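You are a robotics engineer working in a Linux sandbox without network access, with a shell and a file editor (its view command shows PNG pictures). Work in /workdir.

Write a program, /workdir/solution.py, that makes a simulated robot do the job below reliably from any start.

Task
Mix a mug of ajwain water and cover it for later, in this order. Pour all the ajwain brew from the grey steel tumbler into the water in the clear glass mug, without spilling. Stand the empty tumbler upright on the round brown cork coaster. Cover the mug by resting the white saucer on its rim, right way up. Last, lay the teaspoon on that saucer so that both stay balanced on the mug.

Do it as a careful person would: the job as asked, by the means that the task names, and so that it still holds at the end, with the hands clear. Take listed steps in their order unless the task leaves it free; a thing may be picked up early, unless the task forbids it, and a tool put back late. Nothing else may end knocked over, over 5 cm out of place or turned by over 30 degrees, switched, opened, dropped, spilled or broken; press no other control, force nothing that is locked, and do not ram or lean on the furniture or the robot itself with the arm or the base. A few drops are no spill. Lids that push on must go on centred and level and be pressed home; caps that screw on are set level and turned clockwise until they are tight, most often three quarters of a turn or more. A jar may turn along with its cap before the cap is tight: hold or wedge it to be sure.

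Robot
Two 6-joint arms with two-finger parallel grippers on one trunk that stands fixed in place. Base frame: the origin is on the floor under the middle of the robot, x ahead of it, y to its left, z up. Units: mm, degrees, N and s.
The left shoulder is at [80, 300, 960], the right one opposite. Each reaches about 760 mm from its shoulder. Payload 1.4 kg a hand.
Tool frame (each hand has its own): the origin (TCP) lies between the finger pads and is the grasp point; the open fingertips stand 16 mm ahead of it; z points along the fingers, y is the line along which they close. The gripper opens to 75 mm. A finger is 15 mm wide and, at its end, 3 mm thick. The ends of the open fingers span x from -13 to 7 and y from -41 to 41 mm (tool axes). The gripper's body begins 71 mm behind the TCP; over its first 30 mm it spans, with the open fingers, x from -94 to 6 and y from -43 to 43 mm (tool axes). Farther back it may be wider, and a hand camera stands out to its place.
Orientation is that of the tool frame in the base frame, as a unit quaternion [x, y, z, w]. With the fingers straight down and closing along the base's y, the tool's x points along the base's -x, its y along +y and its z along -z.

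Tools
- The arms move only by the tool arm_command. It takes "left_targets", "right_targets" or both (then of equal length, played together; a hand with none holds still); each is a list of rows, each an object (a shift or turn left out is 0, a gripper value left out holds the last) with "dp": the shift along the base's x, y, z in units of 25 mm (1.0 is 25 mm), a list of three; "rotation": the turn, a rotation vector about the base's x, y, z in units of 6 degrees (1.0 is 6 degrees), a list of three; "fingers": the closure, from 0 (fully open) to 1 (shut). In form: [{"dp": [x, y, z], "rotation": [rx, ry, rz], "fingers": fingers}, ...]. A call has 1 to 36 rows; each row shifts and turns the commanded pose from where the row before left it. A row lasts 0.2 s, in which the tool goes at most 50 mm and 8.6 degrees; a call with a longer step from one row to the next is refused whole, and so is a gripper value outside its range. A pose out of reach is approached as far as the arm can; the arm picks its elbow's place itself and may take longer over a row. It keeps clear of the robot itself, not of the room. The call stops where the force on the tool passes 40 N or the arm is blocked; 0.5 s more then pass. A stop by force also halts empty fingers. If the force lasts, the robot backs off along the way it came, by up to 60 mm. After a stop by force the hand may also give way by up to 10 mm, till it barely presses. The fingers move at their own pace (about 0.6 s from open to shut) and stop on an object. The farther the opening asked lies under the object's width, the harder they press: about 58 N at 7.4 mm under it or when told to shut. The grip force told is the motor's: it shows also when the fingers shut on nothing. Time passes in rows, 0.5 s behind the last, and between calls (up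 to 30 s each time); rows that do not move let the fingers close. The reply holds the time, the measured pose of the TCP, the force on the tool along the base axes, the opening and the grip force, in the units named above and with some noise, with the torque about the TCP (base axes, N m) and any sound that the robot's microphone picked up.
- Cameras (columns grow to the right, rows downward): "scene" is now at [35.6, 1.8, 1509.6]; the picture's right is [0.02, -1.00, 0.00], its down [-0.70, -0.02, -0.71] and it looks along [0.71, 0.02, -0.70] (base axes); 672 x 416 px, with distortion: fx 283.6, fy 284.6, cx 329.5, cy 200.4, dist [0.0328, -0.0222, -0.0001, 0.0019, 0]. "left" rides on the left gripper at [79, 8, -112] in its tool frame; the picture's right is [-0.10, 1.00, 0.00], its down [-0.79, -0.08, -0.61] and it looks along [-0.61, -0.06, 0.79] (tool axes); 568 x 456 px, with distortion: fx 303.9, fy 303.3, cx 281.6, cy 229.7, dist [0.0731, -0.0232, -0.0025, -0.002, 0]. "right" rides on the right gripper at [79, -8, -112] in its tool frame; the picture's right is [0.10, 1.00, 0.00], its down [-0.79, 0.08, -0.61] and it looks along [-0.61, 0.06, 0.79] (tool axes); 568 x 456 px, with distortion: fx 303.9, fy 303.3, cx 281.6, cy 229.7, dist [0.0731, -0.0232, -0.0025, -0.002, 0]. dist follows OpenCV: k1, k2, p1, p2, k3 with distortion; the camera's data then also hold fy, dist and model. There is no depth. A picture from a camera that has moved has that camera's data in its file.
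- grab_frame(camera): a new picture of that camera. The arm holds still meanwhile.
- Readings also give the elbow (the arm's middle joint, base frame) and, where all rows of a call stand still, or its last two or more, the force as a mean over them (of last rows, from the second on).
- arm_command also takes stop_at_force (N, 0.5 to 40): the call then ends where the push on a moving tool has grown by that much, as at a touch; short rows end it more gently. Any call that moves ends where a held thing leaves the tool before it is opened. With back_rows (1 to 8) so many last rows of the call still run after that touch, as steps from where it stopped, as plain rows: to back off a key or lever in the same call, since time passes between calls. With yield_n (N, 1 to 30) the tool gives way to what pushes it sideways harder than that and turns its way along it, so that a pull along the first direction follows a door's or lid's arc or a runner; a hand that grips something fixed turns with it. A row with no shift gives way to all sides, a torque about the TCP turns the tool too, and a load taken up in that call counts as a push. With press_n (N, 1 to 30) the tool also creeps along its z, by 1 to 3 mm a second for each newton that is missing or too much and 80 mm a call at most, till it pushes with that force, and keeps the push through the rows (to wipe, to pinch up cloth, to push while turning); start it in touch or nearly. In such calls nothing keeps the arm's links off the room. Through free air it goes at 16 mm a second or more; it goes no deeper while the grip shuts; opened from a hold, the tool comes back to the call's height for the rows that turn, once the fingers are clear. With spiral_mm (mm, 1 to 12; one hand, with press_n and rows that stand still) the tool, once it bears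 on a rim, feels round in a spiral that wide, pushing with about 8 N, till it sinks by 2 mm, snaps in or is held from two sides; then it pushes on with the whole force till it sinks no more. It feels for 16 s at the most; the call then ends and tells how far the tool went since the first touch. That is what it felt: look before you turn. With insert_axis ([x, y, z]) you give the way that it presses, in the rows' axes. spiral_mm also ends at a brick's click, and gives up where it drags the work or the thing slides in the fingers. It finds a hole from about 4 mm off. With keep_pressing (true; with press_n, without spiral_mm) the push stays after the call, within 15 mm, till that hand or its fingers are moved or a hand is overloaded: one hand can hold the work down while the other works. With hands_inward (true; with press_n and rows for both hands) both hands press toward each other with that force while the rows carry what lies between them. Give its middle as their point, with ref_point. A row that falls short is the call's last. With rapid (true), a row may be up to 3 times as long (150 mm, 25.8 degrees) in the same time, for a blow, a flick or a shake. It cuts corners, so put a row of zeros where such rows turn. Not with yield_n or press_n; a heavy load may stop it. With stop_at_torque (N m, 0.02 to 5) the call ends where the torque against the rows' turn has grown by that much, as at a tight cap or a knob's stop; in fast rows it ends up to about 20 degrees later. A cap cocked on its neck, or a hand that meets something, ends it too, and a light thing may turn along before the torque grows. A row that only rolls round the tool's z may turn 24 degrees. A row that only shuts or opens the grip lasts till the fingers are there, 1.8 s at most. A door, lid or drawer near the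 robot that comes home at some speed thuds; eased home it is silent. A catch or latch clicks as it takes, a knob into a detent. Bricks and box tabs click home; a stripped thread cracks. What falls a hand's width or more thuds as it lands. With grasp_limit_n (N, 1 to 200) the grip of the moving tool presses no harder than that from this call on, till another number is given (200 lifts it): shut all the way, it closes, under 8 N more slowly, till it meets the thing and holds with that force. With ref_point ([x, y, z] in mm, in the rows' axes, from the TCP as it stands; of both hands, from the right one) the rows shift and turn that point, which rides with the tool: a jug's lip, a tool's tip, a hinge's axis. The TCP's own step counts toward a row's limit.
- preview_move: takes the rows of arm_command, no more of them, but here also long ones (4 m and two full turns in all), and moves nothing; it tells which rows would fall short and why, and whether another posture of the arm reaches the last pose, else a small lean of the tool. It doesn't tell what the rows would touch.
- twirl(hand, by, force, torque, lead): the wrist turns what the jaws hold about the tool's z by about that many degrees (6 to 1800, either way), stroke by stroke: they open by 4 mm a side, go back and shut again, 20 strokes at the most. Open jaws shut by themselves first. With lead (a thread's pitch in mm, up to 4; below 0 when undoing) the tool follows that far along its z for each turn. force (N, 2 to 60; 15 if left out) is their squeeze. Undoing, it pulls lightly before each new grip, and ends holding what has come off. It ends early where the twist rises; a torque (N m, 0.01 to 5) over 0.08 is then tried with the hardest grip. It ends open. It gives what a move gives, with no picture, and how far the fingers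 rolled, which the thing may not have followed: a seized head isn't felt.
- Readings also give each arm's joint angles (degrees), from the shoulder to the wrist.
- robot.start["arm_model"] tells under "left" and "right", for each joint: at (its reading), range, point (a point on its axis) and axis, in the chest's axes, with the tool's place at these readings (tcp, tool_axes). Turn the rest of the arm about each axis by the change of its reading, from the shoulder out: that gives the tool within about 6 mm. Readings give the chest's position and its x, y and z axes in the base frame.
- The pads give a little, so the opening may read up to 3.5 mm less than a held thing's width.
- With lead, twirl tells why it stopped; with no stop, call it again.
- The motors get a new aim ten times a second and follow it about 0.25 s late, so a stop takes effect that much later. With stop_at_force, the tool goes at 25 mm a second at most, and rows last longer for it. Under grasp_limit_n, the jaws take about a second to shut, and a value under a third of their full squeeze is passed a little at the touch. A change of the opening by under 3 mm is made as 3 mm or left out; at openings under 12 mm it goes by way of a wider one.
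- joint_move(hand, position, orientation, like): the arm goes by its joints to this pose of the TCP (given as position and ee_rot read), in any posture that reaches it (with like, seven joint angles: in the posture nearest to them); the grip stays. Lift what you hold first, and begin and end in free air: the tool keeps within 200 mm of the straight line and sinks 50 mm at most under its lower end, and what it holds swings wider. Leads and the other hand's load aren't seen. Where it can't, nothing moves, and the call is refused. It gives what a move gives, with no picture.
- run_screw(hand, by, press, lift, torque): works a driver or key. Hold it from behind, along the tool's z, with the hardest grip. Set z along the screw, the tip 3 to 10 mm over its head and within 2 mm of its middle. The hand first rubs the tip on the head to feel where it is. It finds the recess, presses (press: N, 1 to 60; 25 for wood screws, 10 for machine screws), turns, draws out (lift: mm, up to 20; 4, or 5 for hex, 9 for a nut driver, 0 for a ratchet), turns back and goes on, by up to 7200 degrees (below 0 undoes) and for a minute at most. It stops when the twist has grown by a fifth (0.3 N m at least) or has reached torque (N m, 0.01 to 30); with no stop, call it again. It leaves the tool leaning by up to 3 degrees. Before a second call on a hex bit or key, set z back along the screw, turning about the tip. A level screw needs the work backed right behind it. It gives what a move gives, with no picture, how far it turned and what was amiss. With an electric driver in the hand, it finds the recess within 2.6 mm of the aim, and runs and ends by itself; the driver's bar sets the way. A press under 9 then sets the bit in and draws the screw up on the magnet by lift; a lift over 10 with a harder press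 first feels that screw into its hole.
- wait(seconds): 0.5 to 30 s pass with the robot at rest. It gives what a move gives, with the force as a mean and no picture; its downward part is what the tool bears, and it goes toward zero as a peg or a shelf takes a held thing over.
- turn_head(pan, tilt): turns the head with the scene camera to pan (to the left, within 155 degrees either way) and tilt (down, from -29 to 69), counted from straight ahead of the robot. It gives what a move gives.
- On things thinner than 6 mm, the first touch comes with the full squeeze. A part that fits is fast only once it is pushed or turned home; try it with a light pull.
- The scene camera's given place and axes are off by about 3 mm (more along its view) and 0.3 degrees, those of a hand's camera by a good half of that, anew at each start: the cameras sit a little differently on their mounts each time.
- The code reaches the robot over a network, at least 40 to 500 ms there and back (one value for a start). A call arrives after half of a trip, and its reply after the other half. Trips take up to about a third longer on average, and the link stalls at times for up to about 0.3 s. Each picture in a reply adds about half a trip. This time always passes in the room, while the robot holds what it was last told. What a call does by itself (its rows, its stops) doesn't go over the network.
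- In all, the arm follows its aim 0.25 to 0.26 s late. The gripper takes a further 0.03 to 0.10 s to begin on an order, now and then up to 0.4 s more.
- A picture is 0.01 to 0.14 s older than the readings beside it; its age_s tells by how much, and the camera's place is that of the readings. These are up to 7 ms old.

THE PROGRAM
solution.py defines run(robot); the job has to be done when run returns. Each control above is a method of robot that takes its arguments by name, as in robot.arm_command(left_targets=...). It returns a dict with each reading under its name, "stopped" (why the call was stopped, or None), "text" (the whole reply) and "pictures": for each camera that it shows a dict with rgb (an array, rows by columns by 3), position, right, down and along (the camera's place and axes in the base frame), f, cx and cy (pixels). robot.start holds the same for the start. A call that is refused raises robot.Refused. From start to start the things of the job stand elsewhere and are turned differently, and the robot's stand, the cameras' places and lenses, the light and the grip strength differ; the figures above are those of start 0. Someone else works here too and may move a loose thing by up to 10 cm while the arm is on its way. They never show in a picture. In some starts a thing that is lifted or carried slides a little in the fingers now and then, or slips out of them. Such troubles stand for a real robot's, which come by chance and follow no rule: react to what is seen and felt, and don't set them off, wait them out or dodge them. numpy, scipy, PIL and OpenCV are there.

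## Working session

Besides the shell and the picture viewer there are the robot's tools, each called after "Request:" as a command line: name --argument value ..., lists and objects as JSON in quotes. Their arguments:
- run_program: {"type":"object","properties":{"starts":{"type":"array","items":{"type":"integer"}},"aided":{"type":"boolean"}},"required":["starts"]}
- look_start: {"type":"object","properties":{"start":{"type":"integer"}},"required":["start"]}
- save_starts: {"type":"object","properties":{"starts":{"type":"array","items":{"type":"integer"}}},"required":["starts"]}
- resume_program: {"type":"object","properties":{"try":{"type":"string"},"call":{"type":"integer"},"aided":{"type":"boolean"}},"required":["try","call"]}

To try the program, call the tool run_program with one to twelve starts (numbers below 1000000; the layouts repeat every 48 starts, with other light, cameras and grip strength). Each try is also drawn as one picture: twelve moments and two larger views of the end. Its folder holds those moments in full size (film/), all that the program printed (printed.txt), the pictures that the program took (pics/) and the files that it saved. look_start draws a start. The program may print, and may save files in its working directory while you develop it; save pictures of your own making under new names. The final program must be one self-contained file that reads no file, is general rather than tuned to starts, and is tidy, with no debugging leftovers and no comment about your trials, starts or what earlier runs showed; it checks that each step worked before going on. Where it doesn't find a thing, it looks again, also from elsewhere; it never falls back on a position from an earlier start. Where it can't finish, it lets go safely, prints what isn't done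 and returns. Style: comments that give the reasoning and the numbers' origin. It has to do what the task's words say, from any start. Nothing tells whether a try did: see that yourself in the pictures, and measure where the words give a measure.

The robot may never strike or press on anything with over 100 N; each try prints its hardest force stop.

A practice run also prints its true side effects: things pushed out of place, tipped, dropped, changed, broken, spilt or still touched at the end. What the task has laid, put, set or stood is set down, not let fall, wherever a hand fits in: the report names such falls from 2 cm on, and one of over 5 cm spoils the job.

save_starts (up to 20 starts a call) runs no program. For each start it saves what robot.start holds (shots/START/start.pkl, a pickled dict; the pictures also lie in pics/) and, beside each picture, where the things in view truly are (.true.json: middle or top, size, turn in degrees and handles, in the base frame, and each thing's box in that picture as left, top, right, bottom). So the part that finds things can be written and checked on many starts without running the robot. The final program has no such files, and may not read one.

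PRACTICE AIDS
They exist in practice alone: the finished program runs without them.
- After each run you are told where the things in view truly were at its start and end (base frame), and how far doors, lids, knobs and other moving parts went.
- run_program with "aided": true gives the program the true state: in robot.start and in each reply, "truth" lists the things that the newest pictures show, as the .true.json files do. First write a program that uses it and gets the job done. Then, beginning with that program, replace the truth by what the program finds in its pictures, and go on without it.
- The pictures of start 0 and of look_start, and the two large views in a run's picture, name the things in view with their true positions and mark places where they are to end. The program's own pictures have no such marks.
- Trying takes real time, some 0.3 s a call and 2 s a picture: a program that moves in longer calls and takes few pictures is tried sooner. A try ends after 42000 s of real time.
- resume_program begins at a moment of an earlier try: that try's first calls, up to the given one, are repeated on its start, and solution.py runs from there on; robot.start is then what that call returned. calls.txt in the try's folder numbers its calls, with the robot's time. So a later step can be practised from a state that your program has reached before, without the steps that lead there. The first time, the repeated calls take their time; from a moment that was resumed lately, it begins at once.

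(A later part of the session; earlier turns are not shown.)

```bash
cd /workdir; cat src/p1.py
```

```text
"""Pours the brew into the mug, stands the tumbler on the coaster, covers the mug and lays the teaspoon on top.

The arms' readings are off by millimetres and degrees, and the cameras give no depth. So one filter (World)
fits the things' known outlines in every picture, and estimates from that both where the things are and how
the arms truly stand. Arm moves a hand to true poses, clear of everything. Job weighs every hand and grip
against the arms' reach, and looks before and after each move that matters.

The gripper's sizes, the limits of a row and the cameras' errors are those of the robot's description. The
things' sizes and looks, the worktop's height and the hand's outline are measured in calibrated pictures, and
the joints' friction and softness on the arm. Costs only rank choices: 1 is about a millimetre off the ideal.
"""
import collections
import contextlib
import copy
import itertools

import cv2
import numpy as np
from scipy.spatial import KDTree
from scipy.spatial.transform import Rotation

# Units: mm, degrees, N. Poses are 4x4 matrices; most helpers take whole stacks of them.
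COUNTER = 910.0                        # height of the worktop
SIDES = {"left": 1, "right": -1}       # sign of each shoulder's y
OPEN = 75.0                            # the gripper's full opening


class Trouble(Exception):
    """A step cannot be carried out, or did not work."""


# ---------------------------------------------------------------- geometry

def shift(x=0.0, y=0.0, z=0.0):
    x, y, z = np.broadcast_arrays(x, y, z)
    pose = np.broadcast_to(np.eye(4), x.shape + (4, 4)).copy()
    pose[..., :3, 3] = np.stack([x, y, z], -1)
    return pose


def turn(axis, degrees):
    i, j = {"x": (1, 2), "y": (2, 0), "z": (0, 1)}[axis]
    angle = np.radians(degrees)
    pose = shift(0 * angle)
    pose[..., i, i] = pose[..., j, j] = np.cos(angle)
    pose[..., j, i], pose[..., i, j] = np.sin(angle), -np.sin(angle)
    return pose


def nudge(step):
    """The pose that is a shift (first three numbers) and a rotation vector (last three)."""
    step = np.asarray(step, float)
    pose = shift(step[..., 0], step[..., 1], step[..., 2])
    pose[..., :3, :3] = Rotation.from_rotvec(step[..., 3:6], degrees=True).as_matrix()
    return pose


def step_of(pose):
    """The inverse of nudge."""
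    return np.concatenate([place(pose), Rotation.from_matrix(pose[..., :3, :3]).as_rotvec(degrees=True)], -1)


def inverse(pose):
    return np.linalg.inv(pose)


def carry(pose, points):
    return np.asarray(points, float) @ np.swapaxes(pose[..., :3, :3], -1, -2) + pose[..., None, :3, 3]


def place(pose):
    return pose[..., :3, 3]


def lean(pose):
    """Angle of the pose's z axis from the vertical."""
    return np.degrees(np.arccos(np.clip(pose[..., 2, 2], -1, 1)))


def bearing(vector):
    return np.degrees(np.arctan2(vector[..., 1], vector[..., 0]))


def wrap(degrees):
    return (degrees + 180) % 360 - 180


def length(vector):
    return np.linalg.norm(vector, axis=-1)


def grid(*axes):
    """Every combination of the given values, as one flat array for each axis."""
    return [a.ravel().astype(float) for a in np.meshgrid(*axes, indexing="ij")]


def arc(radius, height, start=-180, end=180, count=48):
    angle = np.radians(start + (end - start) * (np.arange(count) + 0.5) / count)
    return np.column_stack([radius * np.cos(angle), radius * np.sin(angle), np.full(count, float(height))])


def aim(heading, pitch, roll=0.0):
    """Tool orientation: fingers along the heading, pitched below the horizontal. At roll 0 they
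    close sideways and the hand camera hangs underneath."""
    return turn("z", heading) @ turn("y", pitch) @ turn("x", roll) @ turn("y", 90.0)


def read_pose(reply, hand):
    pose = shift(*reply[hand + "_position"])
    pose[:3, :3] = Rotation.from_quat(reply[hand + "_ee_rot"]).as_matrix()
    return pose


class Picture:
    """One frame with its lens. The pose is the one given with it, errors included."""

    def __init__(self, camera, data):
        self.camera = camera
        self.rgb = cv2.GaussianBlur(np.asarray(data["rgb"], np.float32), (0, 0), 0.7)
        self.pose = shift(*data["position"])
        axes = np.column_stack([data["right"], data["down"], data["along"]])
        self.pose[:3, :3] = Rotation.from_matrix(axes).as_matrix()
        self.focal = np.array([data["f"], data["fy"]], float)
        self.centre = np.array([data["cx"], data["cy"]], float)
        self.dist = np.array(data["dist"], float)
        self.size = np.array(self.rgb.shape[1::-1])
        self.log = log = np.log(self.rgb + 10)       # logarithms: the same contrast in any light
        edginess = cv2.GaussianBlur(np.hypot(*np.gradient(log, axis=(0, 1))).max(2), (0, 0), 0.8)
        self.channels = np.dstack([log.mean(2), log[..., 0] - log[..., 2], edginess])

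    def contrast(self, kind, inner, outer):
        """The step across a thing's edge between pairs of pixels; a clear one is about 1 or more."""
        if kind.endswith("side"):                    # may be lighter or darker than what is behind it
            return 1.5 * length(sample(self.log, inner) - sample(self.log, outer))
        if kind in ("saucer", "coaster"):            # white, and orange
            return (sample(self.rgb, inner) - sample(self.rgb, outer)) @ (
                [0.0033] * 3 if kind == "saucer" else [0.02, 0, -0.02])
        return (sample(self.log, inner) - sample(self.log, outer)).mean(-1) * (2 if kind == "tumbler" else 3)

    def pixels(self, points):
        """Where points, given in the camera's own frame, show. Those behind it land far outside."""
        depth = np.maximum(points[..., 2], 1.0)
        x, y = points[..., 0] / depth, points[..., 1] / depth
        k1, k2, p1, p2, k3 = self.dist
        r2 = np.minimum(x * x + y * y, 2.5)          # the lens polynomial only holds in the picture
        gain = 1 + r2 * (k1 + r2 * (k2 + r2 * k3))
        bent = [x * gain + 2 * p1 * x * y + p2 * (r2 + 2 * x * x), y * gain + 2 * p2 * x * y + p1 * (r2 + 2 * y * y)]
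        return np.stack(bent, -1) * self.focal + self.centre

    def inside(self, pixels, border=3):
        return ((pixels > border) & (pixels < self.size - 1 - border)).all(-1)


def sample(image, pixels):
    """The image's values at any array of pixel places, interpolated."""
    flat = pixels.reshape(-1, 2).astype(np.float32)
    rows = np.pad(flat, ((0, 1024 - len(flat) % 1024), (0, 0))).reshape(-1, 1024, 2)   # remap wants a 2-D map
    values = cv2.remap(image, rows, None, cv2.INTER_LINEAR, borderMode=cv2.BORDER_REPLICATE)
    return values.reshape((-1,) + image.shape[2:])[:len(flat)].reshape(pixels.shape[:-1] + image.shape[2:])


# ---------------------------------------------------------------- kinematics

class Chain:
    """One arm in closed form. A posture is six angles: the heading of the arm's plane, the pitch of
    the upper arm, the bends of the elbow and of the wrist in that plane, the wrist's yaw and roll."""

    def __init__(self, model, chest):
        real = [0, 1, 3, 4, 5, 6]                    # the list of seven holds one dummy joint
        points = np.array(model["point"])[real] + chest
        axes = np.array(model["axis"])[real]
        tool = shift(*(np.array(model["tcp"]) + chest))
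        tool[:3, :3] = Rotation.from_matrix(np.array(model["tool_axes"]).T).as_matrix()
        wrist = points[5] + axes[5] * ((points[4] - points[5]) @ axes[5])    # where the last two axes cross
        self.base = np.r_[points[0, :2], points[1, 2]]
        self.links = [length(a - b) for a, b in itertools.pairwise([self.base, *points[1:4], wrist])]
        self.flange = shift(*-carry(inverse(tool), [wrist])[0])
        posture = self.solve(tool)[0]
        frames = self.frames(posture)
        sense = np.sign([axis @ frame[:3, k] for axis, frame, k in zip(axes, frames, (2, 1, 1, 1, 2, 0))])
        ends = posture[:, None] + sense[:, None] * (np.array(model["range"])[real] - np.array(model["at"])[real, None])
        self.low, self.high = ends.min(1), ends.max(1)
        self.low[2] = 16.0     # a straighter elbow is all but singular, and would add only 5 mm of reach

    def frames(self, posture):
        """The frames after each of the six joints, and the tool's."""
        angle = np.moveaxis(posture, -1, 0)
        frames = [shift(*self.base) @ turn("z", angle[0])]
        for link, axis, value in zip(self.links + [0.0], "yyyzx", angle[1:]):
            frames.append(frames[-1] @ shift(link) @ turn(axis, value))
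        return frames + [frames[-1] @ turn("y", 90.0) @ self.flange]

    def solve(self, tool, least_bend=0.0):
        """The elbow-up posture nearest to a tool pose, and how far the arm is too short for it."""
        wrist = tool @ inverse(self.flange)
        offset = place(wrist) - self.base
        heading = bearing(offset)
        m = turn("z", -heading) @ wrist @ turn("y", -90.0)
        pitch = np.arctan2(-m[..., 2, 0], m[..., 0, 0])
        yaw = np.arcsin(np.clip(m[..., 1, 0], -1, 1))
        roll = np.arctan2(-m[..., 1, 2], m[..., 1, 1])
        shoulder, upper, fore, last = self.links
        out = length(offset[..., :2]) - shoulder - last * np.cos(pitch)
        up = offset[..., 2] + last * np.sin(pitch)
        span = np.hypot(out, up)
        straightest = np.cos(np.radians(least_bend))
        elbow = np.arccos(np.clip((span ** 2 - upper ** 2 - fore ** 2) / (2 * upper * fore), -1, straightest))
        short = np.maximum(span - np.sqrt(upper ** 2 + fore ** 2 + 2 * upper * fore * straightest), 0)
        lift = -np.arctan2(up, out) - np.arctan2(fore * np.sin(elbow), upper + fore * np.cos(elbow))
        angles = np.degrees(np.stack([lift, elbow, pitch - lift - elbow, yaw, roll], -1))
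        return np.concatenate([heading[..., None], wrap(angles)], -1), short

    def slack(self, posture):
        """Degrees left to the nearest joint limit."""
        return np.minimum(posture - self.low, self.high - posture).min(-1)

    def bend(self, posture, error, load):
        """What the joints truly stand beyond their readings: a zero error each (error[:6]), and sag
        under the weight's torque (error[6:10], degrees per N m, for the joints that carry it)."""
        frames = self.frames(posture)
        joints = [place(f) for f in frames]
        hand = place(frames[6] @ shift(-44, 0, -100))
        # Rough weights of upper arm, forearm, wrist and hand; the sag rates take up their errors.
        weights = [((joints[1] + joints[2]) / 2, 14), ((joints[2] + joints[3]) / 2, 10), (joints[4], 8),
                   (hand, 7), (joints[6], load)]
        bend = error[..., :6] + 0 * posture
        for joint, axis in ((1, 1), (2, 1), (3, 1), (4, 2)):
            lever = sum(newtons * (point - joints[joint]) for point, newtons in weights[joint - 1:]) / 1000
            about = frames[joint][..., :3, axis]
            torque = lever[..., 0] * about[..., 1] - lever[..., 1] * about[..., 0]
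            bend[..., joint] += error[..., 5 + joint] * torque
        return bend

    def footing(self, error):
        """How the arm's mount is shifted (error[10:13]) and tipped (error[13:15])."""
        return shift(*self.base) @ nudge(error[..., 10:16] * [1, 1, 1, 1, 1, 0]) @ shift(*-self.base)

    def true_pose(self, posture, error, load):
        return self.footing(error) @ self.frames(posture + self.bend(posture, error, load))[-1]

    def true_posture(self, tool, error, load):
        """The readings at which the tool truly has this pose, and their slack (below 0: no such)."""
        posture, short = self.solve(inverse(self.footing(error)) @ tool, self.low[2])
        posture = posture - self.bend(posture, error, load)
        return posture, np.where(short > 0, -short, self.slack(posture))
```

```bash
cd /workdir; cat src/p2.py
```

```text
# ---------------------------------------------------------------- what things look like

# Each thing's frame stands on its foot; the teaspoon's x runs from handle to bowl. For keeping clear
# and for what hides what, a thing is a few upright drums: (place along x, radius, bottom, top).
DRUMS = {
    "saucer": [(0, 75, 13, 20), (0, 50, 0, 13)],
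    "coaster": [(0, 50, 0, 6)],
    "tumbler": [(0, 38, 40, 93), (0, 30, 0, 40)],
    "mug": [(0, 39, 0, 90)],
    "teaspoon": [(x, 12, 0, 14) for x in range(-66, 20, 17)] + [(42, 17, 0, 15), (58, 17, 0, 15)],
}
HEIGHT = {name: drums[0][3] for name, drums in DRUMS.items()}
DISH = [30, 75, 76], [5, 19, -50]                     # radii and heights of the saucer's upper side
SEATS = {"coaster": (45, 6), "mug": (35, 89), "saucer": (75, 10)}     # radius and level of what each can bear
GREY, WARMTH, EDGINESS = range(3)                     # the channels of a Picture


def hull(name):
    """Points that enclose a thing."""
    return np.vstack([arc(radius, z, count=16) + [x, 0, 0] for x, radius, bottom, top in DRUMS[name]
                      for z in np.linspace(bottom, top, 2 + top // 40)])


def walls(radius, low, high, count, x=0.0):
    return np.array([[x, side * radius, z] for side in (1, -1) for z in np.linspace(low, high, count)])


def spoon_bowl(half_length, half_width):
    return arc(1, 8, count=12) * [half_length, half_width, 1] + [50, 0, 0]


def spoon_handle(beside):
    """Both edges of the handle, which narrows and arches up toward the bowl, or lines beside them."""
    x = np.linspace(-68, 18, 12)
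    y, z = np.interp(x, [-68, 5], [4.4, 2]) + beside, np.interp(x, [-68, -45, 5], [3, 5, 13])
    return np.vstack([np.column_stack([x, side * y, z]) for side in (1, -1)])


# What tells each thing from the dark worktop: (weight, channel, full contrast, points, points, ...).
# The first points must outshine the others, one by one. For round things x points away from the eye.
PROBES = {
    "saucer": [(0.6, GREY, 1.0, arc(69, 18, count=20), arc(82, 19, count=20)),
               (0.4, GREY, 1.0, arc(30, 6, count=10), arc(88, 19, count=10))],
    "coaster": [(0.5, WARMTH, 0.35, arc(44, 6, count=20), arc(57, 4, count=20)),
                (0.3, GREY, 0.8, arc(44, 6, count=20), arc(57, 4, count=20)),
                (0.2, WARMTH, 0.35, arc(20, 6, count=8), arc(62, 4, count=8))],
    # The steel wall mirrors the worktop, but the flared lip shines: broad beyond, as a thin line in front.
    "tumbler": [(0.3, GREY, 0.7, arc(35.5, 91, -90, 90, 12), arc(25, 91, -90, 90, 12)),
                (0.2, GREY, 0.5, arc(35.5, 91, -90, 90, 12), arc(46, 91, -90, 90, 12)),
                (0.5, GREY, 0.5, *[arc(radius, 93, 90, 270, 12) for radius in (36, 27, 45)])],
    # Glass and water are a shade lighter than the worktop, most of all at the thick foot.
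    "mug": [(0.4, GREY, 0.5, arc(34, 4, 100, 260, 12), arc(45, 0, 100, 260, 12)),
            (0.3, GREY, 0.4, walls(35, 12, 75, 5), walls(45, 12, 75, 5)),
            (0.2, GREY, 0.4, arc(18, 25, count=10), arc(70, 25, count=10)),
            (0.1, GREY, 0.15, arc(37, 90, -80, 80, 10), arc(47, 90, -80, 80, 10))],
    # The bowl always mirrors something bright; the handle may be light or dark, but has edges.
    "teaspoon": [(0.4, GREY, 0.7, spoon_bowl(11, 7), spoon_bowl(34, 24), spoon_bowl(-34, -24)),
                 (0.15, EDGINESS, 0.08, spoon_bowl(20, 13), spoon_bowl(36, 28), spoon_bowl(-36, -28)),
                 (0.45, EDGINESS, 0.05, spoon_handle(0), spoon_handle(11), spoon_handle(11) * [1, -1, 1])],
    "handle": [(1.0, EDGINESS, 0.05, spoon_handle(0), spoon_handle(11), spoon_handle(11) * [1, -1, 1])],
    "bright spot": [(1.0, GREY, 0.8, arc(7, 8, count=12), arc(30, 5, count=12), arc(-30, 5, count=12))],
}
# The least score of a thing in plain view. Other things in a kitchen stay below it or fail the outline.
LEAST_SCORE = {"saucer": 0.7, "coaster": 0.5, "tumbler": 0.45, "mug": 0.62, "teaspoon": 0.62}


def looks(name, eye):
    """How a thing's edges show from a place in its frame: from low down, they do not stand against the worktop."""
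    low = name != "saucer" and eye[2] - HEIGHT[name] < 0.25 * length(eye[:2])
    return name + " side" * int(low)


def outline(kind, eye):
    """The edges of a round thing that show from a place in its frame: points, outward, along."""
    def ring(radius, height, start=-180, end=180, count=72):
        return (arc(radius, height, start, end, count), arc(1, 0, start, end, count),
                arc(1, 0, start + 90, end + 90, count))

    def sides(low_radius, high_radius):
        """Where the sight lines graze the wall."""
        radius = np.tile(np.linspace(low_radius, high_radius, 16), 2)
        grazed = np.arcsin(radius / max(length(eye[:2]), 45))
        points = walls(1, 6, 82, 16)
        points[:, 0], points[:, 1] = -radius * np.sin(grazed), points[:, 1] * radius * np.cos(grazed)
        return points, walls(1, 0, 0, 16), walls(0, 1, 1, 16)

    def rim(radius, height, near):
        """The near or the far part of a ring."""
        return ring(radius, height, 100, 260, 20) if near else ring(radius, height, -80, 80, 20)

    if kind == "saucer":
        edges = [ring(74.9, 18.8)]
    elif kind == "coaster":
        edges = [ring(49.7, 5.7, -90, 90, 36), ring(49.7, 1.0, 90, 270, 36)]
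    elif kind == "coaster side":
        edges = [ring(49.7, 5.7)]
    elif kind == "tumbler":
        edges = [ring(38.0, 93.0)]
    elif kind == "tumbler side":
        edges = [rim(26.5, 0.2, eye[2] > 0), rim(37.5, 93.3, eye[2] < 93), sides(28.2, 33.1)]
    else:
        edges = [ring(38.0, 1.5, 105, 255, 30), rim(38.8, 89.5, eye[2] < 90), sides(38.5, 38.5)]
    return [carry(turn("z", bearing(-eye)), np.vstack(part)) for part in zip(*edges)]


def blocks(opening, side):
    """The hand as six-sided blocks in the tool frame, each given by its corners."""
    def block(*faces):
        return [[x, y, z] for xs, ys, z in faces for x in xs for y in ys]

    parts = [block(((-94, 6), (-50, 50), -62), ((-94, 6), (-50, 50), -101)),                     # body
             block(((-80, -8), (-36, 36), -101), ((-80, -8), (-36, 36), -200)),                  # wrist
             block(*[((0, x), (8 * side - 13, 8 * side + 13), z) for x, z in ((92, -106), (108, -134))])]   # camera
    for sign in (1, -1):                             # a finger is a wedge that flares at its root
        tip, waist, root = [((x, 7), sign * (opening / 2 + np.array([0, thick])), z)
                            for x, thick, z in ((-6, 3, 16), (-50, 19, -48), (-94, 25, -70))]
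        parts += [block(tip, waist), block(waist, root)]
    return np.array(parts, float)


# ---------------------------------------------------------------- where everything is

class World:
    """One Kalman filter over all that is unknown: the errors of both arms and of the scene camera,
    and the pose of each thing. Every picture refines them together, by the outlines that it shows."""

    ARM_MEAN = [0] * 6 + [0.04, 0.15, 0.15, 0.8] + [0, 0, 0, 0, -0.5] + [0] * 6
    # Joint zeros, sag rates, mount shift and tilt (see Chain), then the hand camera's seat.
    ARM_SPREAD = [1, 1.2, 1.8, 3, 2, 3, 0.02, 0.07, 0.15, 0.25, 14, 7, 7, 0.6, 0.6] + [1.7] * 3 + [0.18] * 3
    SCENE_SPREAD = [3, 3, 5, 0.3, 0.3, 0.3]
    PLAY = [0.5] * 3 + [0.12] * 3                    # what the arm model leaves unexplained in one picture

    def __init__(self, start):
        names = ["scene", "play", *DRUMS]
        self.slots = {"left": np.arange(21), "right": np.arange(21, 42), "blur": np.array([42])}
        self.slots.update({name: 43 + 6 * k + np.arange(6) for k, name in enumerate(names)})
        size = 43 + 6 * len(names)
        self.state, self.cov = np.zeros(size), np.zeros((size, size))
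        self.reset("scene", self.SCENE_SPREAD)
        self.chain, self.posture, self.joints, self.opening, self.load, self.seat = {}, {}, {}, {}, {}, {}
        for hand in SIDES:
            self.reset(hand, self.ARM_SPREAD, self.ARM_MEAN)
            self.chain[hand] = Chain(start["arm_model"][hand], np.array(start["chest position"]))
            self.seat[hand] = inverse(read_pose(start, hand)) @ Picture(hand, start["pictures"][hand]).pose
            self.load[hand] = 0.0
        self.last_opening = OPEN                     # when a held thing was last looked at
        self.edge = 300.0                            # the x at which the worktop begins; at first the least
        self.anchor, self.holder = {}, {}            # a known thing's pose, in the room or in its holder
        self.read(start)

    def read(self, reply):
        for hand in SIDES:
            if hand + "_position" in reply:
                self.posture[hand] = self.chain[hand].solve(read_pose(reply, hand))[0]
                self.joints[hand], self.opening[hand] = reply[hand + "_joint angles"], reply[hand + "_grip_width"]

    def reset(self, key, spread, mean=0.0):
        slots = self.slots[key]
        self.state[slots] = mean
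        self.cov[slots] = self.cov[:, slots] = 0
        self.cov[slots, slots] = np.square(spread)

    def put(self, name, pose, spread, holder=None):
        """Takes a thing to be at this pose in the room; from now on it rides with its holder. The
        spread is along and about the holder's axes, or else its own."""
        self.anchor[name] = inverse(self.tool(holder)) @ pose if holder else pose
        self.holder[name] = holder
        if holder:
            self.last_opening = self.opening[holder]
        self.reset(name, spread)

    def part(self, key, state=None):
        return (self.state if state is None else state)[..., self.slots[key]]

    def tool(self, hand, state=None):
        return self.chain[hand].true_pose(self.posture[hand], self.part(hand, state), self.load[hand])

    def grip(self, name, state=None):
        """A held thing's pose in the tool frame."""
        return nudge(self.part(name, state)) @ self.anchor[name]

    def pose(self, name, state=None):
        if self.holder[name]:
            return self.tool(self.holder[name], state) @ self.grip(name, state)
        return self.anchor[name] @ nudge(self.part(name, state))

    def offset(self, name, base):
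        """How far one thing stands beside another, along x and y."""
        return (place(self.pose(name)) - place(self.pose(base)))[:2]

    def release(self, name):
        """Takes a thing that has left the hand to rest on whatever is right under it."""
        pose = self.pose(name)
        levels = [place(self.pose(base))[2] + height for base, (radius, height) in SEATS.items()
                  if base != name and length(self.offset(name, base)) < radius]
        self.load[self.holder[name]] = 0.0
        self.stand(name, shift(*place(pose)[:2], max([COUNTER, *levels])) @ turn("z", bearing(pose[:3, 0])))

    def stand(self, name, pose):
        """Takes a thing to rest at about this pose. Unless it leans or is up on the mug, it is quite level."""
        level = place(pose)[2] < COUNTER + 20 and lean(pose) < 5
        self.put(name, pose, [5, 5, 0.3, 0.1, 0.1, 0] if level else [5, 5, 1, 3, 3, 0])

    def eye(self, picture, state=None):
        if picture.camera == "scene":
            return picture.pose @ nudge(self.part("scene", state))
        seat = self.seat[picture.camera] @ nudge(self.part(picture.camera, state)[..., 15:])
        return self.tool(picture.camera, state) @ seat @ nudge(self.part("play", state))

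    def body(self, hand, posture, opening):
        """Corners of the blocks of a hand and its arm, for one posture or a stack of them."""
        chain, error = self.chain[hand], self.part(hand)
        frames = chain.frames(posture + chain.bend(posture, error, self.load[hand]))
        links = [[[x, y, z] for x in (0, span) for y in (-33, 33) for z in (-33, 33)] for span in chain.links[1:]]
        parts = [(frames[6], block) for block in blocks(opening, SIDES[hand])] + list(zip(frames[1:4], links))
        return np.stack([carry(chain.footing(error) @ frame, block) for frame, block in parts], -3)

    def gap(self, name, points, drums=None):
        """How far points are from a thing."""
        local = carry(inverse(self.pose(name)), points)
        gaps = []
        for x, radius, bottom, top in drums or DRUMS[name]:
            out = np.hypot(local[..., 0] - x, local[..., 1]) - radius
            up = np.maximum(local[..., 2] - top, bottom - local[..., 2])
            gaps.append(np.hypot(np.maximum(out, 0), np.maximum(up, 0)) + np.minimum(np.maximum(out, up), 0))
        return np.min(gaps, 0)

    # ------------------------------------------------------------ pictures

    def develop(self, camera, data):
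        """A picture, with the part of it marked that the arms leave free."""
        picture = Picture(camera, data)
        self.reset("play", self.PLAY)
        picture.free = np.ones(picture.rgb.shape[:2], np.uint8)
        to_camera = inverse(self.eye(picture))
        for hand in SIDES:
            for corners in carry(to_camera, self.body(hand, self.posture[hand], self.opening[hand])):
                if corners[:, 2].min() > 5:
                    cv2.fillConvexPoly(picture.free, cv2.convexHull(picture.pixels(corners).astype(np.int32)), 0)
        doubt = 13 if camera == "scene" else 3       # a hand's own fingers show just where they are expected
        picture.free = cv2.erode(picture.free, np.ones((doubt, doubt))).astype(np.float32)
        return picture

    def visible(self, picture, name, points):
        """Which points in the room show in the picture, unhidden by arms and other things."""
        eye = self.eye(picture)
        pixels = picture.pixels(carry(inverse(eye), points))
        shows = picture.inside(pixels, 6) & (sample(picture.free, pixels) > 0.5)
        sight = place(eye) - points
        reach = np.minimum(np.arange(8, 300, 8)[:, None], length(sight)) / length(sight)
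        for other in self.anchor:
            if other not in (name, "teaspoon"):      # that is too thin to hide anything
                shows &= self.gap(other, points + reach[..., None] * sight).min(0) > 0
        return shows

    def project(self, picture, name, kind, state):
        """A thing's outline in the picture: pixels, outward normals, and how the pixels move with the state."""
        states = state + 0.01 * np.vstack([np.zeros(len(state)), np.eye(len(state))])
        seen = inverse(self.eye(picture, states)) @ self.pose(name, states)
        points, outward, along = outline(kind, place(inverse(seen[0])))
        pixels = picture.pixels(carry(seen, points))
        out, tangent = (picture.pixels(carry(seen[0], points + 0.1 * way)) - pixels[0] for way in (outward, along))
        normals = tangent[:, ::-1] * [1, -1] / (length(tangent)[:, None] + 1e-9)
        normals *= np.sign((normals * out).sum(1))[:, None]
        pixels += self.part("blur", states)[..., None] * normals
        return points, pixels[0], normals, (pixels[1:] - pixels[0]) / 0.01

    def fit(self, picture, name):
        """Fits a thing's outline to the picture, and keeps what that tells if it fits well. Gives the share
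        of the outline that fits; 0 if the thing is not where it should be, None if too little of it shows."""
        least = 0.3 if self.holder[name] else 0.4
        self.reset("blur", 0.35)                     # glare widens a bright thing by a part of a pixel
        kind = looks(name, place(inverse(self.pose(name)) @ self.eye(picture)))
        points, pixels, normals, slopes = self.project(picture, name, kind, self.state)
        shows = self.visible(picture, name, carry(self.pose(name), points))
        if shows.mean() < least:
            return None

        # First the outline is tried all over the three ways in which it is most in doubt.
        rows = (slopes * normals).sum(-1).T[shows]
        variances, modes = (part[..., -3:] for part in np.linalg.eigh(rows @ self.cov @ rows.T))
        ways = (self.cov @ rows.T @ modes / np.sqrt(variances)).T
        swings = np.sqrt(2 * variances / len(rows))  # pixels that the outline moves for one spread
        width = np.clip(0.3 * length(swings), 1.5, 5)
        counts = np.minimum(np.round(4.5 * swings / width), 14)
        trials = np.column_stack(grid(*[np.arange(-count, count + 1) * 3.5 / (count + 0.3) for count in counts]))
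        spots = pixels[shows] + np.tensordot(trials @ ways, slopes[:, shows], 1)
        steps = picture.contrast(kind, spots - width * normals[shows], spots + width * normals[shows])
        state = self.state + trials[np.argmax(np.clip(steps, -0.3, 1).mean(1) - 0.004 * length(trials) ** 2)] @ ways

        # Then each point is drawn to the strongest edge across it, within a shrinking range.
        for reach in np.maximum(2.5 * width * 0.65 ** np.arange(6), 2.0):
            points, pixels, normals, slopes = self.project(picture, name, kind, state)
            shows = self.visible(picture, name, carry(self.eye(picture) @ inverse(self.eye(picture, state))
                                                      @ self.pose(name, state), points))
            offsets = np.arange(-reach, reach + 0.1, 0.25)
            spots = pixels[:, None] + normals[:, None] * offsets[:, None]
            steps = picture.contrast(kind, spots - normals[:, None], spots + normals[:, None])
            steps *= sample(picture.free, spots)     # the edge of a finger is not the thing's
            best = steps.argmax(1)
            miss = offsets[best]
            found = shows & (steps.max(1) > 0.2) & (best > 0) & (best < len(offsets) - 1)
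            weights = found / (1 + (2 * miss / reach) ** 4)
            rows = (slopes * normals).sum(-1).T
            pull = self.cov @ rows.T * weights
            damping = np.eye(len(state)) + pull @ rows
            miss_before = miss + rows @ (state - self.state)
            state = self.state + np.linalg.solve(damping, pull @ miss_before)
        if shows.mean() < least:
            return None
        moved = rows @ (state - self.state)
        surprise = (weights * moved) @ (miss_before - moved)     # the correction in spreads, squared
        share = (found & (np.abs(miss) < 1.3)).sum() / shows.sum()
        if share < 0.65 or surprise > 40:
            return 0
        self.state, self.cov = state, np.linalg.solve(damping, self.cov)
        return share

    def fit_in_hand(self, picture, name, spread):
        """Follows a held thing. If its outline fits poorly where it was, tries the ways in which it may
        have slid and swivelled between the pads."""
        hand, last, slots = self.holder[name], self.grip(name), self.slots[name]
        # The tumbler tapers, so it cannot move much while the opening stays the same.
        steady = name == "tumbler" and abs(self.opening[hand] - self.last_opening) < 0.3
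        self.last_opening = self.opening[hand]
        self.cov[slots, slots] += np.square(spread) * (0.03 if steady else 1)
        if name == "tumbler" and not steady:         # the fingers' edges squeeze its lip forward
            self.state[slots[4]] += 4
        before = copy.deepcopy(self)
        share = self.check(picture, name)
        if share is None or share > (0 if steady else 0.75):
            return
        to_beat = 0.85 if steady else share + 0.1
        x, z, swivel = grid([0, 10, -10, 20], [0, 10, -10], [0, 12, -12, 24, 36])
        for seat in shift(x, 0, z + 12) @ turn("y", swivel) @ shift(0, 0, -12) @ last:     # about the fingertips
            trial = copy.deepcopy(before)
            trial.put(name, self.tool(hand) @ seat, spread, hand)
            share = trial.fit(picture, name) or 0
            if share > to_beat:
                self.state, self.cov, self.anchor, to_beat = trial.state, trial.cov, trial.anchor, share + 0.02

    def match(self, picture, name, poses, probes, enough=1.0):
        """How well a thing would explain the picture at each of many poses, from -1 to 1. A full score
        needs this share of the probes to be in view."""
        seen = (inverse(self.eye(picture)) @ poses).astype(np.float32)
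        usable = picture.free.copy()
        for other in set(self.anchor) - {name, "teaspoon"}:      # what shows another thing says nothing of this
            if place(self.pose(other))[2] + HEIGHT[other] > place(poses)[0, 2] + 10:   # unless this lies over it
                corners = carry(inverse(self.eye(picture)) @ self.pose(other), hull(other))
                if corners[:, 2].min() > 5:
                    cv2.fillConvexPoly(usable, cv2.convexHull(picture.pixels(corners).astype(np.int32)), 0)
        image = np.dstack([picture.channels, usable])
        score = share = 0
        for weight, channel, full, inner, *outers in probes:
            pixels = picture.pixels(np.stack([carry(seen, points) for points in (inner, *outers)]))
            values = sample(image, pixels)
            usable = (values[..., 3] * picture.inside(pixels)).min(0)
            contrast = (values[0, ..., channel] - values[1:, ..., channel]) / full
            score += weight * (np.clip(contrast.min(0), -1, 1) * usable).mean(-1)
            share += weight * usable.mean(-1)
        return score / np.maximum(share, enough)

    def spoon_near(self, picture, pose):
        """The best pose of the teaspoon near a given one, and its score."""
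        for size in (1.0, 0.3):
            x, y, yaw = grid(*[np.linspace(-10, 10, 9) * size] * 3)
            poses = pose @ shift(x, y) @ turn("z", yaw)
            scores = self.match(picture, "teaspoon", poses, PROBES["teaspoon"], enough=0.65)
            good = np.maximum(scores - scores.max() + 0.04, 0)       # the peak is flat: take its middle
            pose = pose @ shift(*np.average([x, y], 1, good)) @ turn("z", np.average(yaw, 0, good))
        return pose, scores.max()

    def check(self, picture, name):
        """Like fit, for any thing."""
        if name != "teaspoon":
            return self.fit(picture, name)
        points = carry(self.pose(name), np.vstack([spoon_handle(4), spoon_bowl(28, 20)]))
        sight = place(self.eye(picture)) - place(self.pose(name))
        if (points[:, 2].mean() > COUNTER + 20 or self.holder[name] or sight[2] < 0.42 * length(sight)
                or self.visible(picture, name, points).mean() < 0.8):
            return None                              # it only stands out on the worktop, and seen from above
        # The bowl alone scores well, so the handle has to prove itself against every other way round it.
        x, y, yaw = grid([0, -4, 4], [0, -4, 4], np.arange(0, 360, 3))
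        poses = self.spoon_near(picture, self.pose(name))[0] @ shift(50 + x, y) @ turn("z", yaw) @ shift(-50)
        handles = self.match(picture, name, poses, PROBES["handle"], enough=0.6)
        pose, score = self.spoon_near(picture, poses[handles.argmax()])
        if min(score, handles.max()) < 0.58:
            return 0
        self.stand(name, pose)
        return score

    def find(self, picture, name, anywhere=False):
        """Searches for a thing about where it last was, or on all the worktop within reach."""
        x, y = grid(np.arange(328, 900, 4), np.arange(-600, 600, 4))     # from the worktop's front edge on
        near = np.hypot(x - 60, np.abs(y) - 300) < (680 if name == "teaspoon" else 830)
        if name in self.anchor:                      # others move it by 10 cm; the teaspoon's bowl is 5 cm off
            last = place(self.pose(name))
            about = length(np.column_stack([x, y]) - last[:2]) < 170
            if (name != "teaspoon" and last[2] > COUNTER + 3
                    and self.find_among(picture, name, shift(x[about], y[about], last[2]))):
                return True
            if name == "tumbler" and "coaster" in self.anchor and length(self.offset(name, "coaster")) < 76:
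                out, around = grid(np.arange(48, 76, 4), np.arange(0.0, 360, 4))     # half on it, it leans out
                ring = turn("z", around) @ shift(out, 0, 4) @ turn("y", 9.0) @ turn("z", -around)
                if self.find_among(picture, name, shift(*place(self.pose("coaster"))) @ ring):
                    return True
            near = near if anywhere else about
        return self.find_among(picture, name, shift(x[near], y[near], COUNTER))

    def find_among(self, picture, name, spots):
        """Scores a thing at these places, and takes the best one at which its outline fits as well."""
        poses = spots @ turn("z", bearing(place(spots) - place(self.eye(picture))))
        if name == "teaspoon":                       # try it every way round about the likeliest bowls
            bowls = np.argsort(-self.match(picture, name, poses, PROBES["bright spot"]))[:300]
            poses = (poses[bowls, None] @ turn("z", np.arange(0.0, 360, 4)) @ shift(-50)).reshape(-1, 4, 4)
        scores = self.match(picture, name, poses, PROBES[name])
        before = copy.deepcopy((self.state, self.cov, self.anchor, self.holder))
        while scores.max() > LEAST_SCORE[name]:
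            best = poses[scores.argmax()]
            self.stand(name, best)
            if self.check(picture, name):
                return True
            scores[length(place(poses) - place(best)) < 40] = 0
        self.state, self.cov, self.anchor, self.holder = before
        return False

    def colours(self, picture, name, points):
        """The logarithms of red, green and blue at those points of a thing that are in view."""
        points = carry(self.pose(name), points)
        pixels = picture.pixels(carry(inverse(self.eye(picture)), points))
        return sample(picture.log, pixels)[self.visible(picture, name, points)]

    def water_colour(self, picture):
        """The hue of the water in the mug, as two colour differences; not numbers if it is hidden."""
        colours = self.colours(picture, "mug", np.vstack([arc(22, z, count=12) for z in (25, 35, 45)]))
        return np.median(np.diff(colours), 0) if len(colours) > 8 else np.full(2, np.nan)

    def find_edge(self, picture):
        """Finds where the worktop begins. From the nearest thing toward the robot, its grey gives way to the
        hue of the cupboards. Its front face, 30 mm high, looks like 25 mm more of it."""
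        nearest = min(place(self.pose(name))[0] for name in DRUMS)
        out = np.arange(nearest + 60, 200, -4)
        rows = place(shift(out[:, None], np.arange(-200, 201, 20), COUNTER))
        pixels = picture.pixels(carry(inverse(self.eye(picture)), rows.reshape(-1, 3))).reshape(len(out), -1, 2)
        hues = np.median(np.diff(sample(picture.log, pixels)), 1)
        self.edge = min(out[np.argmax(length(hues - hues[0]) > 0.15)] + 25, nearest - 20)

    def dark_share(self, picture):
        """The share of the saucer's dish that something darker than its white covers."""
        dish = np.vstack([arc(radius, np.interp(radius, *DISH), count=2 * radius) for radius in range(3, 64, 3)])
        grey = self.colours(picture, "saucer", dish).mean(1)
        return (grey < np.median(grey) - 0.12).sum() / len(dish) if len(grey) else 0.0
```

```bash
cd /workdir; cat src/p3.py
```

```text
# ---------------------------------------------------------------- moving an arm

def mesh(*counts):
    """Weights that turn the eight corners of a block into a lattice of points through it."""
    weights = np.ones((1, 1))
    for count in counts:
        share = np.linspace(0, 1, count)
        weights = np.kron(weights, np.column_stack([1 - share, share]))
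    return weights


def between(first, last, count):
    """Poses on the straight way from one to another, turning evenly."""
    step = step_of(inverse(first) @ last)
    return first @ nudge(np.linspace(0, 1, count)[:, None] * step)


def strides(poses):
    """The length of each step of a path; a degree counts as 4 mm."""
    steps = step_of(inverse(poses[:-1]) @ poses[1:])
    return np.maximum(length(steps[:, :3]), 4 * length(steps[:, 3:]))


class Arm:
    """Moves one arm to true poses: past its joints' errors and friction, and clear of the things."""

    STICTION = np.array([0.25, 0.7, 0.75, 0.65, 0.3, 0.3])     # how far a joint's aim must lead it
    SOFTNESS = np.array([0.72, 0.72, 0.72, 5.7, 5.7, 5.7])     # degrees that a joint gives per N m
    LATTICE = mesh(4, 4, 3)
    # The saucer's thin rim would pass between the lattice's points, and on the mug a touch knocks it off.
    KEEP_OUT = {"saucer": [(0, 85, -15, 20)]}

    def __init__(self, robot, world, hand):
        self.robot, self.world, self.hand = robot, world, hand
        self.chain = world.chain[hand]
        self.command = None                          # rows are steps from this pose
        self.bearing = np.zeros(6)                   # the part of its lead that holds up the load
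        self.headroom = -2.0                         # least gap to the worktop: the blocks are a little large
        self.sync()

    @property
    def posture(self):
        return self.world.posture[self.hand]

    @property
    def pose(self):
        return self.world.tool(self.hand)

    @property
    def opening(self):
        return self.world.opening[self.hand]

    @property
    def held(self):
        return next((name for name, holder in self.world.holder.items() if holder == self.hand), None)

    def heading(self, pose):
        """The direction from the shoulder to a pose."""
        return bearing(place(pose) - self.chain.base)

    def solve(self, poses):
        return self.chain.true_posture(poses, self.world.part(self.hand), self.world.load[self.hand])

    def poses(self, postures):
        return self.chain.true_pose(postures, self.world.part(self.hand), self.world.load[self.hand])

    def droop(self, posture):
        """How far the held thing's weight pulls the joints from their aim."""
        if not self.held:
            return np.zeros(6)
        frames = np.array(self.chain.frames(posture))
        middle = place(frames[6] @ self.world.grip(self.held) @ shift(0, 0, 0.4 * HEIGHT[self.held]))
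        axes = frames[range(6), :3, [2, 1, 1, 1, 2, 0]]
        torques = np.cross(middle - place(frames[:6]), [0, 0, -self.world.load[self.hand] / 1000])
        return self.SOFTNESS * (torques * axes).sum(1)

    def lead(self):
        """How far the joints' aim lies beyond them, other than for the load."""
        return self.chain.solve(self.command)[0] - self.posture - self.bearing

    def sync(self):
        """A move on the spot, which makes the robot agree on the commanded pose."""
        self.command = self.chain.frames(self.posture + self.bearing)[-1]
        with contextlib.suppress(self.robot.Refused):
            self.world.read(self.robot.joint_move(
                hand=self.hand, position=place(self.command).tolist(), like=self.world.joints[self.hand],
                orientation=Rotation.from_matrix(self.command[:3, :3]).as_quat().tolist()))

    def check_aim(self):
        """In free air, a lead beyond what friction explains means that the robot holds another aim."""
        if not self.held and np.abs(self.lead()).max() > 2.5:
            self.sync()

    def send(self, rows, **options):
        try:
            reply = self.robot.arm_command(**{self.hand + "_targets": rows}, **options)
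        except self.robot.Refused as refusal:
            self.sync()
            raise Trouble(f"the {self.hand} arm refused a move ({refusal})") from None
        self.world.read(reply)
        if reply["stopped"]:                         # the rest of the rows was not played
            self.bearing = np.zeros(6)
            self.sync()
        name = self.held
        shut = name == "tumbler" and self.opening < LEAST_WIDTH[name]
        if shut or name and "left the tool" in (reply["stopped"] or ""):
            self.world.release(name)
            raise Trouble(f"the {name} slipped out of the fingers")
        if reply["stopped"]:
            raise Trouble(f"the {self.hand} arm was stopped ({reply['stopped']})")

    def fingers(self, opening, **options):
        self.send([{"fingers": 1 - opening / OPEN}] * 2, **options)

    def follow(self, path, pace):
        """Runs along postures at up to pace mm a row, easing in and out. A joint sticks until its aim
        leads it by a certain angle, so that lead is added in the direction in which it is to go."""
        path = np.vstack([self.posture, np.clip(path, self.chain.low, self.chain.high)])
        swings = 3 * np.abs(np.diff(path, axis=0)).max(1)            # a nearly straight arm folds fast, and overshoots
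        along = np.r_[0, np.cumsum(np.maximum(strides(self.chain.frames(path)[-1]), swings) + 1e-6)]
        calls = int(along[-1] / (20 * pace)) + 1
        for start, end in itertools.pairwise(np.linspace(0, along[-1], calls + 1)):
            count = int(1.6 * (end - start) / pace) + 2
            stations = start + (end - start) * (1 - np.cos(np.linspace(0, np.pi, count + 1))) / 2
            postures = np.column_stack([np.interp(stations, along, joint) for joint in path.T])
            lead = self.lead()
            low, high = np.minimum(lead, -self.STICTION), np.maximum(lead, self.STICTION)
            rows = []
            for before, posture in itertools.pairwise(postures):
                lead = np.clip(lead + 4 * self.STICTION * (posture - before), low, high)   # reversed over half a degree
                self.bearing = -self.droop(posture)
                step = step_of(inverse(self.command) @ self.chain.frames(posture + lead + self.bearing)[-1])
                step /= max(1, length(step[:3]) / 48, length(step[3:]) / 8.4)    # a row's limits; the next catches up
                dp, rotation = step.reshape(2, 3) @ self.command[:3, :3].T
                rows.append({"dp": (dp / 25).tolist(), "rotation": (rotation / 6).tolist()})
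                self.command = self.command @ nudge(step)
            self.send(rows + [{"dp": [0, 0, 0]}])

    def line(self, pose, pace=8):
        self.follow(self.solve(between(self.pose, pose, 12))[0][1:], pace)

    def settle(self, pose, within):
        """Works off what friction has left of the way to a pose, as far as the joints' limits allow."""
        goal = np.clip(self.solve(pose)[0], self.chain.low, self.chain.high)
        for _ in range(5):
            if strides(self.poses(np.stack([self.posture, goal])))[0] < within:
                break
            self.follow(goal, 8)

    def swung(self, posture, height):
        """The posture in which the shoulder alone has taken the tool to this height. The tool works about
        level with the shoulder, so it moves nearly upright."""
        tool = place(self.poses(posture))
        return posture + np.degrees((tool[2] - height) / length((tool - self.chain.base)[:2])) * np.eye(6)[1]

    def lower(self, height):
        """Brings the tool down by the shoulder alone. On a straight way the elbow may have to turn back,
        and then it overshoots by up to a centimetre."""
        if place(self.pose)[2] > height + 1.5:
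            self.follow(self.swung(self.posture, height), 4)

    # ------------------------------------------------------------ keeping clear

    def other_arm(self):
        """Points that fill the other arm and what it holds, ready for asking distances."""
        world, hand = self.world, "right" if self.hand == "left" else "left"
        points = [(mesh(6, 4, 4) @ world.body(hand, world.posture[hand], world.opening[hand])).reshape(-1, 3)]
        points += [carry(world.pose(name), hull(name)) for name in world.anchor if world.holder[name] == hand]
        return KDTree(np.vstack(points))

    def gaps(self, postures, other_arm=None, opening=None, grip=None, skip=()):
        """For each posture, how far the arm with what it holds is from the worktop (first), from where
        the mug's handle may be (second), and from each thing and the other arm."""
        world = self.world
        corners = world.body(self.hand, postures, self.opening if opening is None else opening)
        points = (self.LATTICE @ corners).reshape(len(postures), -1, 3)
        name, in_hand = grip or (self.held, self.held and world.grip(self.held))
        if name:
            points = np.concatenate([points, carry(self.poses(postures) @ in_hand, hull(name))], 1)
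        far = np.full(points.shape[:2], 100.0)
        short = np.minimum(world.edge - 25 - points[..., 0], points[..., 2] - COUNTER + 50)    # over the doors' handles
        gaps = [np.maximum(points[..., 2] - COUNTER, short),
                world.gap("mug", points, [(0, 70, 0, 78)]) if "mug" in world.anchor else far,
                other_arm.query(points[:, ::5], distance_upper_bound=150)[0] - 50 if other_arm else far]
        gaps += [world.gap(other, points, self.KEEP_OUT.get(other)) for other in world.anchor
                 if other not in (name, *skip)]
        return np.stack([gap.min(1) for gap in gaps], 1)

    def travel(self, pose, pace=30):
        """Goes to a pose, if need be by way of points above and behind both ends."""
        ends = np.stack([self.pose, pose])
        goal, slack = self.solve(pose)
        if slack < -3:
            raise Trouble(f"the {self.hand} arm does not reach that far")
        other_arm = self.other_arm()
        end_gaps = self.gaps(np.stack([self.posture, goal]), other_arm)

        def leg(first, last, margin, nearest):
            """The postures between two poses, or None if the way is not clear."""
            poses = between(first, last, int(strides(np.stack([first, last]))[0] / 15) + 2)
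            postures, slack = self.solve(poses)
            if not self.held:                        # only what is held must stay level
                postures, slack = np.linspace(postures[0], postures[-1], len(poses)), slack[[0, -1]]
            if slack.min() < -4 or place(poses)[:, 0].min() < nearest:
                return None
            # Close to its ends a way may be as tight as they are.
            away = length(place(self.poses(postures))[:, None] - place(ends))
            need = np.minimum(margin, (end_gaps + 0.01 * margin * away[..., None] - 2).min(1))
            return postures if (self.gaps(postures, other_arm) > need).all() else None

        def detour(pair):
            return strides(np.stack([ends[0], pair[0][0], pair[1][0], ends[1]])).sum()

        back, up = grid([0, 25, 50, 110, 200], [0, 40, 90, 140, 190])
        # What is carried stays well over the worktop if it can, so that it would not fall to the floor.
        over_worktop = min(*place(ends)[:, 0], 480) - 35
        demands = [(25, over_worktop), (12, over_worktop)] if self.held else []
        for demand in demands + [(25, -np.inf), (12, -np.inf), (3, -np.inf)]:
            ways = []
            for end in ends:
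                heading = np.radians(self.heading(end))
                vias = shift(-back * np.cos(heading), -back * np.sin(heading), up) @ end
                ways.append([(via, postures) for via in vias if (postures := leg(end, via, *demand)) is not None])
            for (first, out), (last, back_in) in sorted(itertools.product(*ways), key=detour):
                across = leg(first, last, *demand)
                if across is not None:
                    self.check_aim()
                    self.follow(np.vstack([out, across, back_in[::-1]]), pace)
                    return self.check_aim()
        raise Trouble(f"no free way for the {self.hand} arm")

    def best(self, poses, cost, room=30, extra=None, **how):
        """The cheapest of many sequences of poses that the arm can follow clear of the things: its cost
        (infinite if there is none) and index. Too little room, or a joint near its limit, adds to the cost."""
        postures, slack = self.solve(poses)
        slack = slack.min(1)
        cost = np.where(slack > 0.3, cost + 2 * np.maximum(10 - slack, 0) + 0.1 * np.maximum(40 - slack, 0), np.inf)
        cost += 6 * np.maximum(21 - postures[..., 2].min(1), 0)      # there the elbow's friction can read as 40 N
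        winner, lowest = None, np.inf
        for index in np.argsort(cost):
            if cost[index] >= lowest:
                break
            gaps = self.gaps(postures[index], **how)
            total = cost[index] + 3 * max(room - gaps[:, 1:].min(), 0) + 15 * max(3 - gaps[:, 1].min(), 0)
            total += extra(poses[index]) if extra else 0
            if gaps[:, 0].min() > self.headroom and gaps[:, 2:].min() > 0.15 * room and total < lowest:
                winner, lowest = index, total
        return lowest, winner
```

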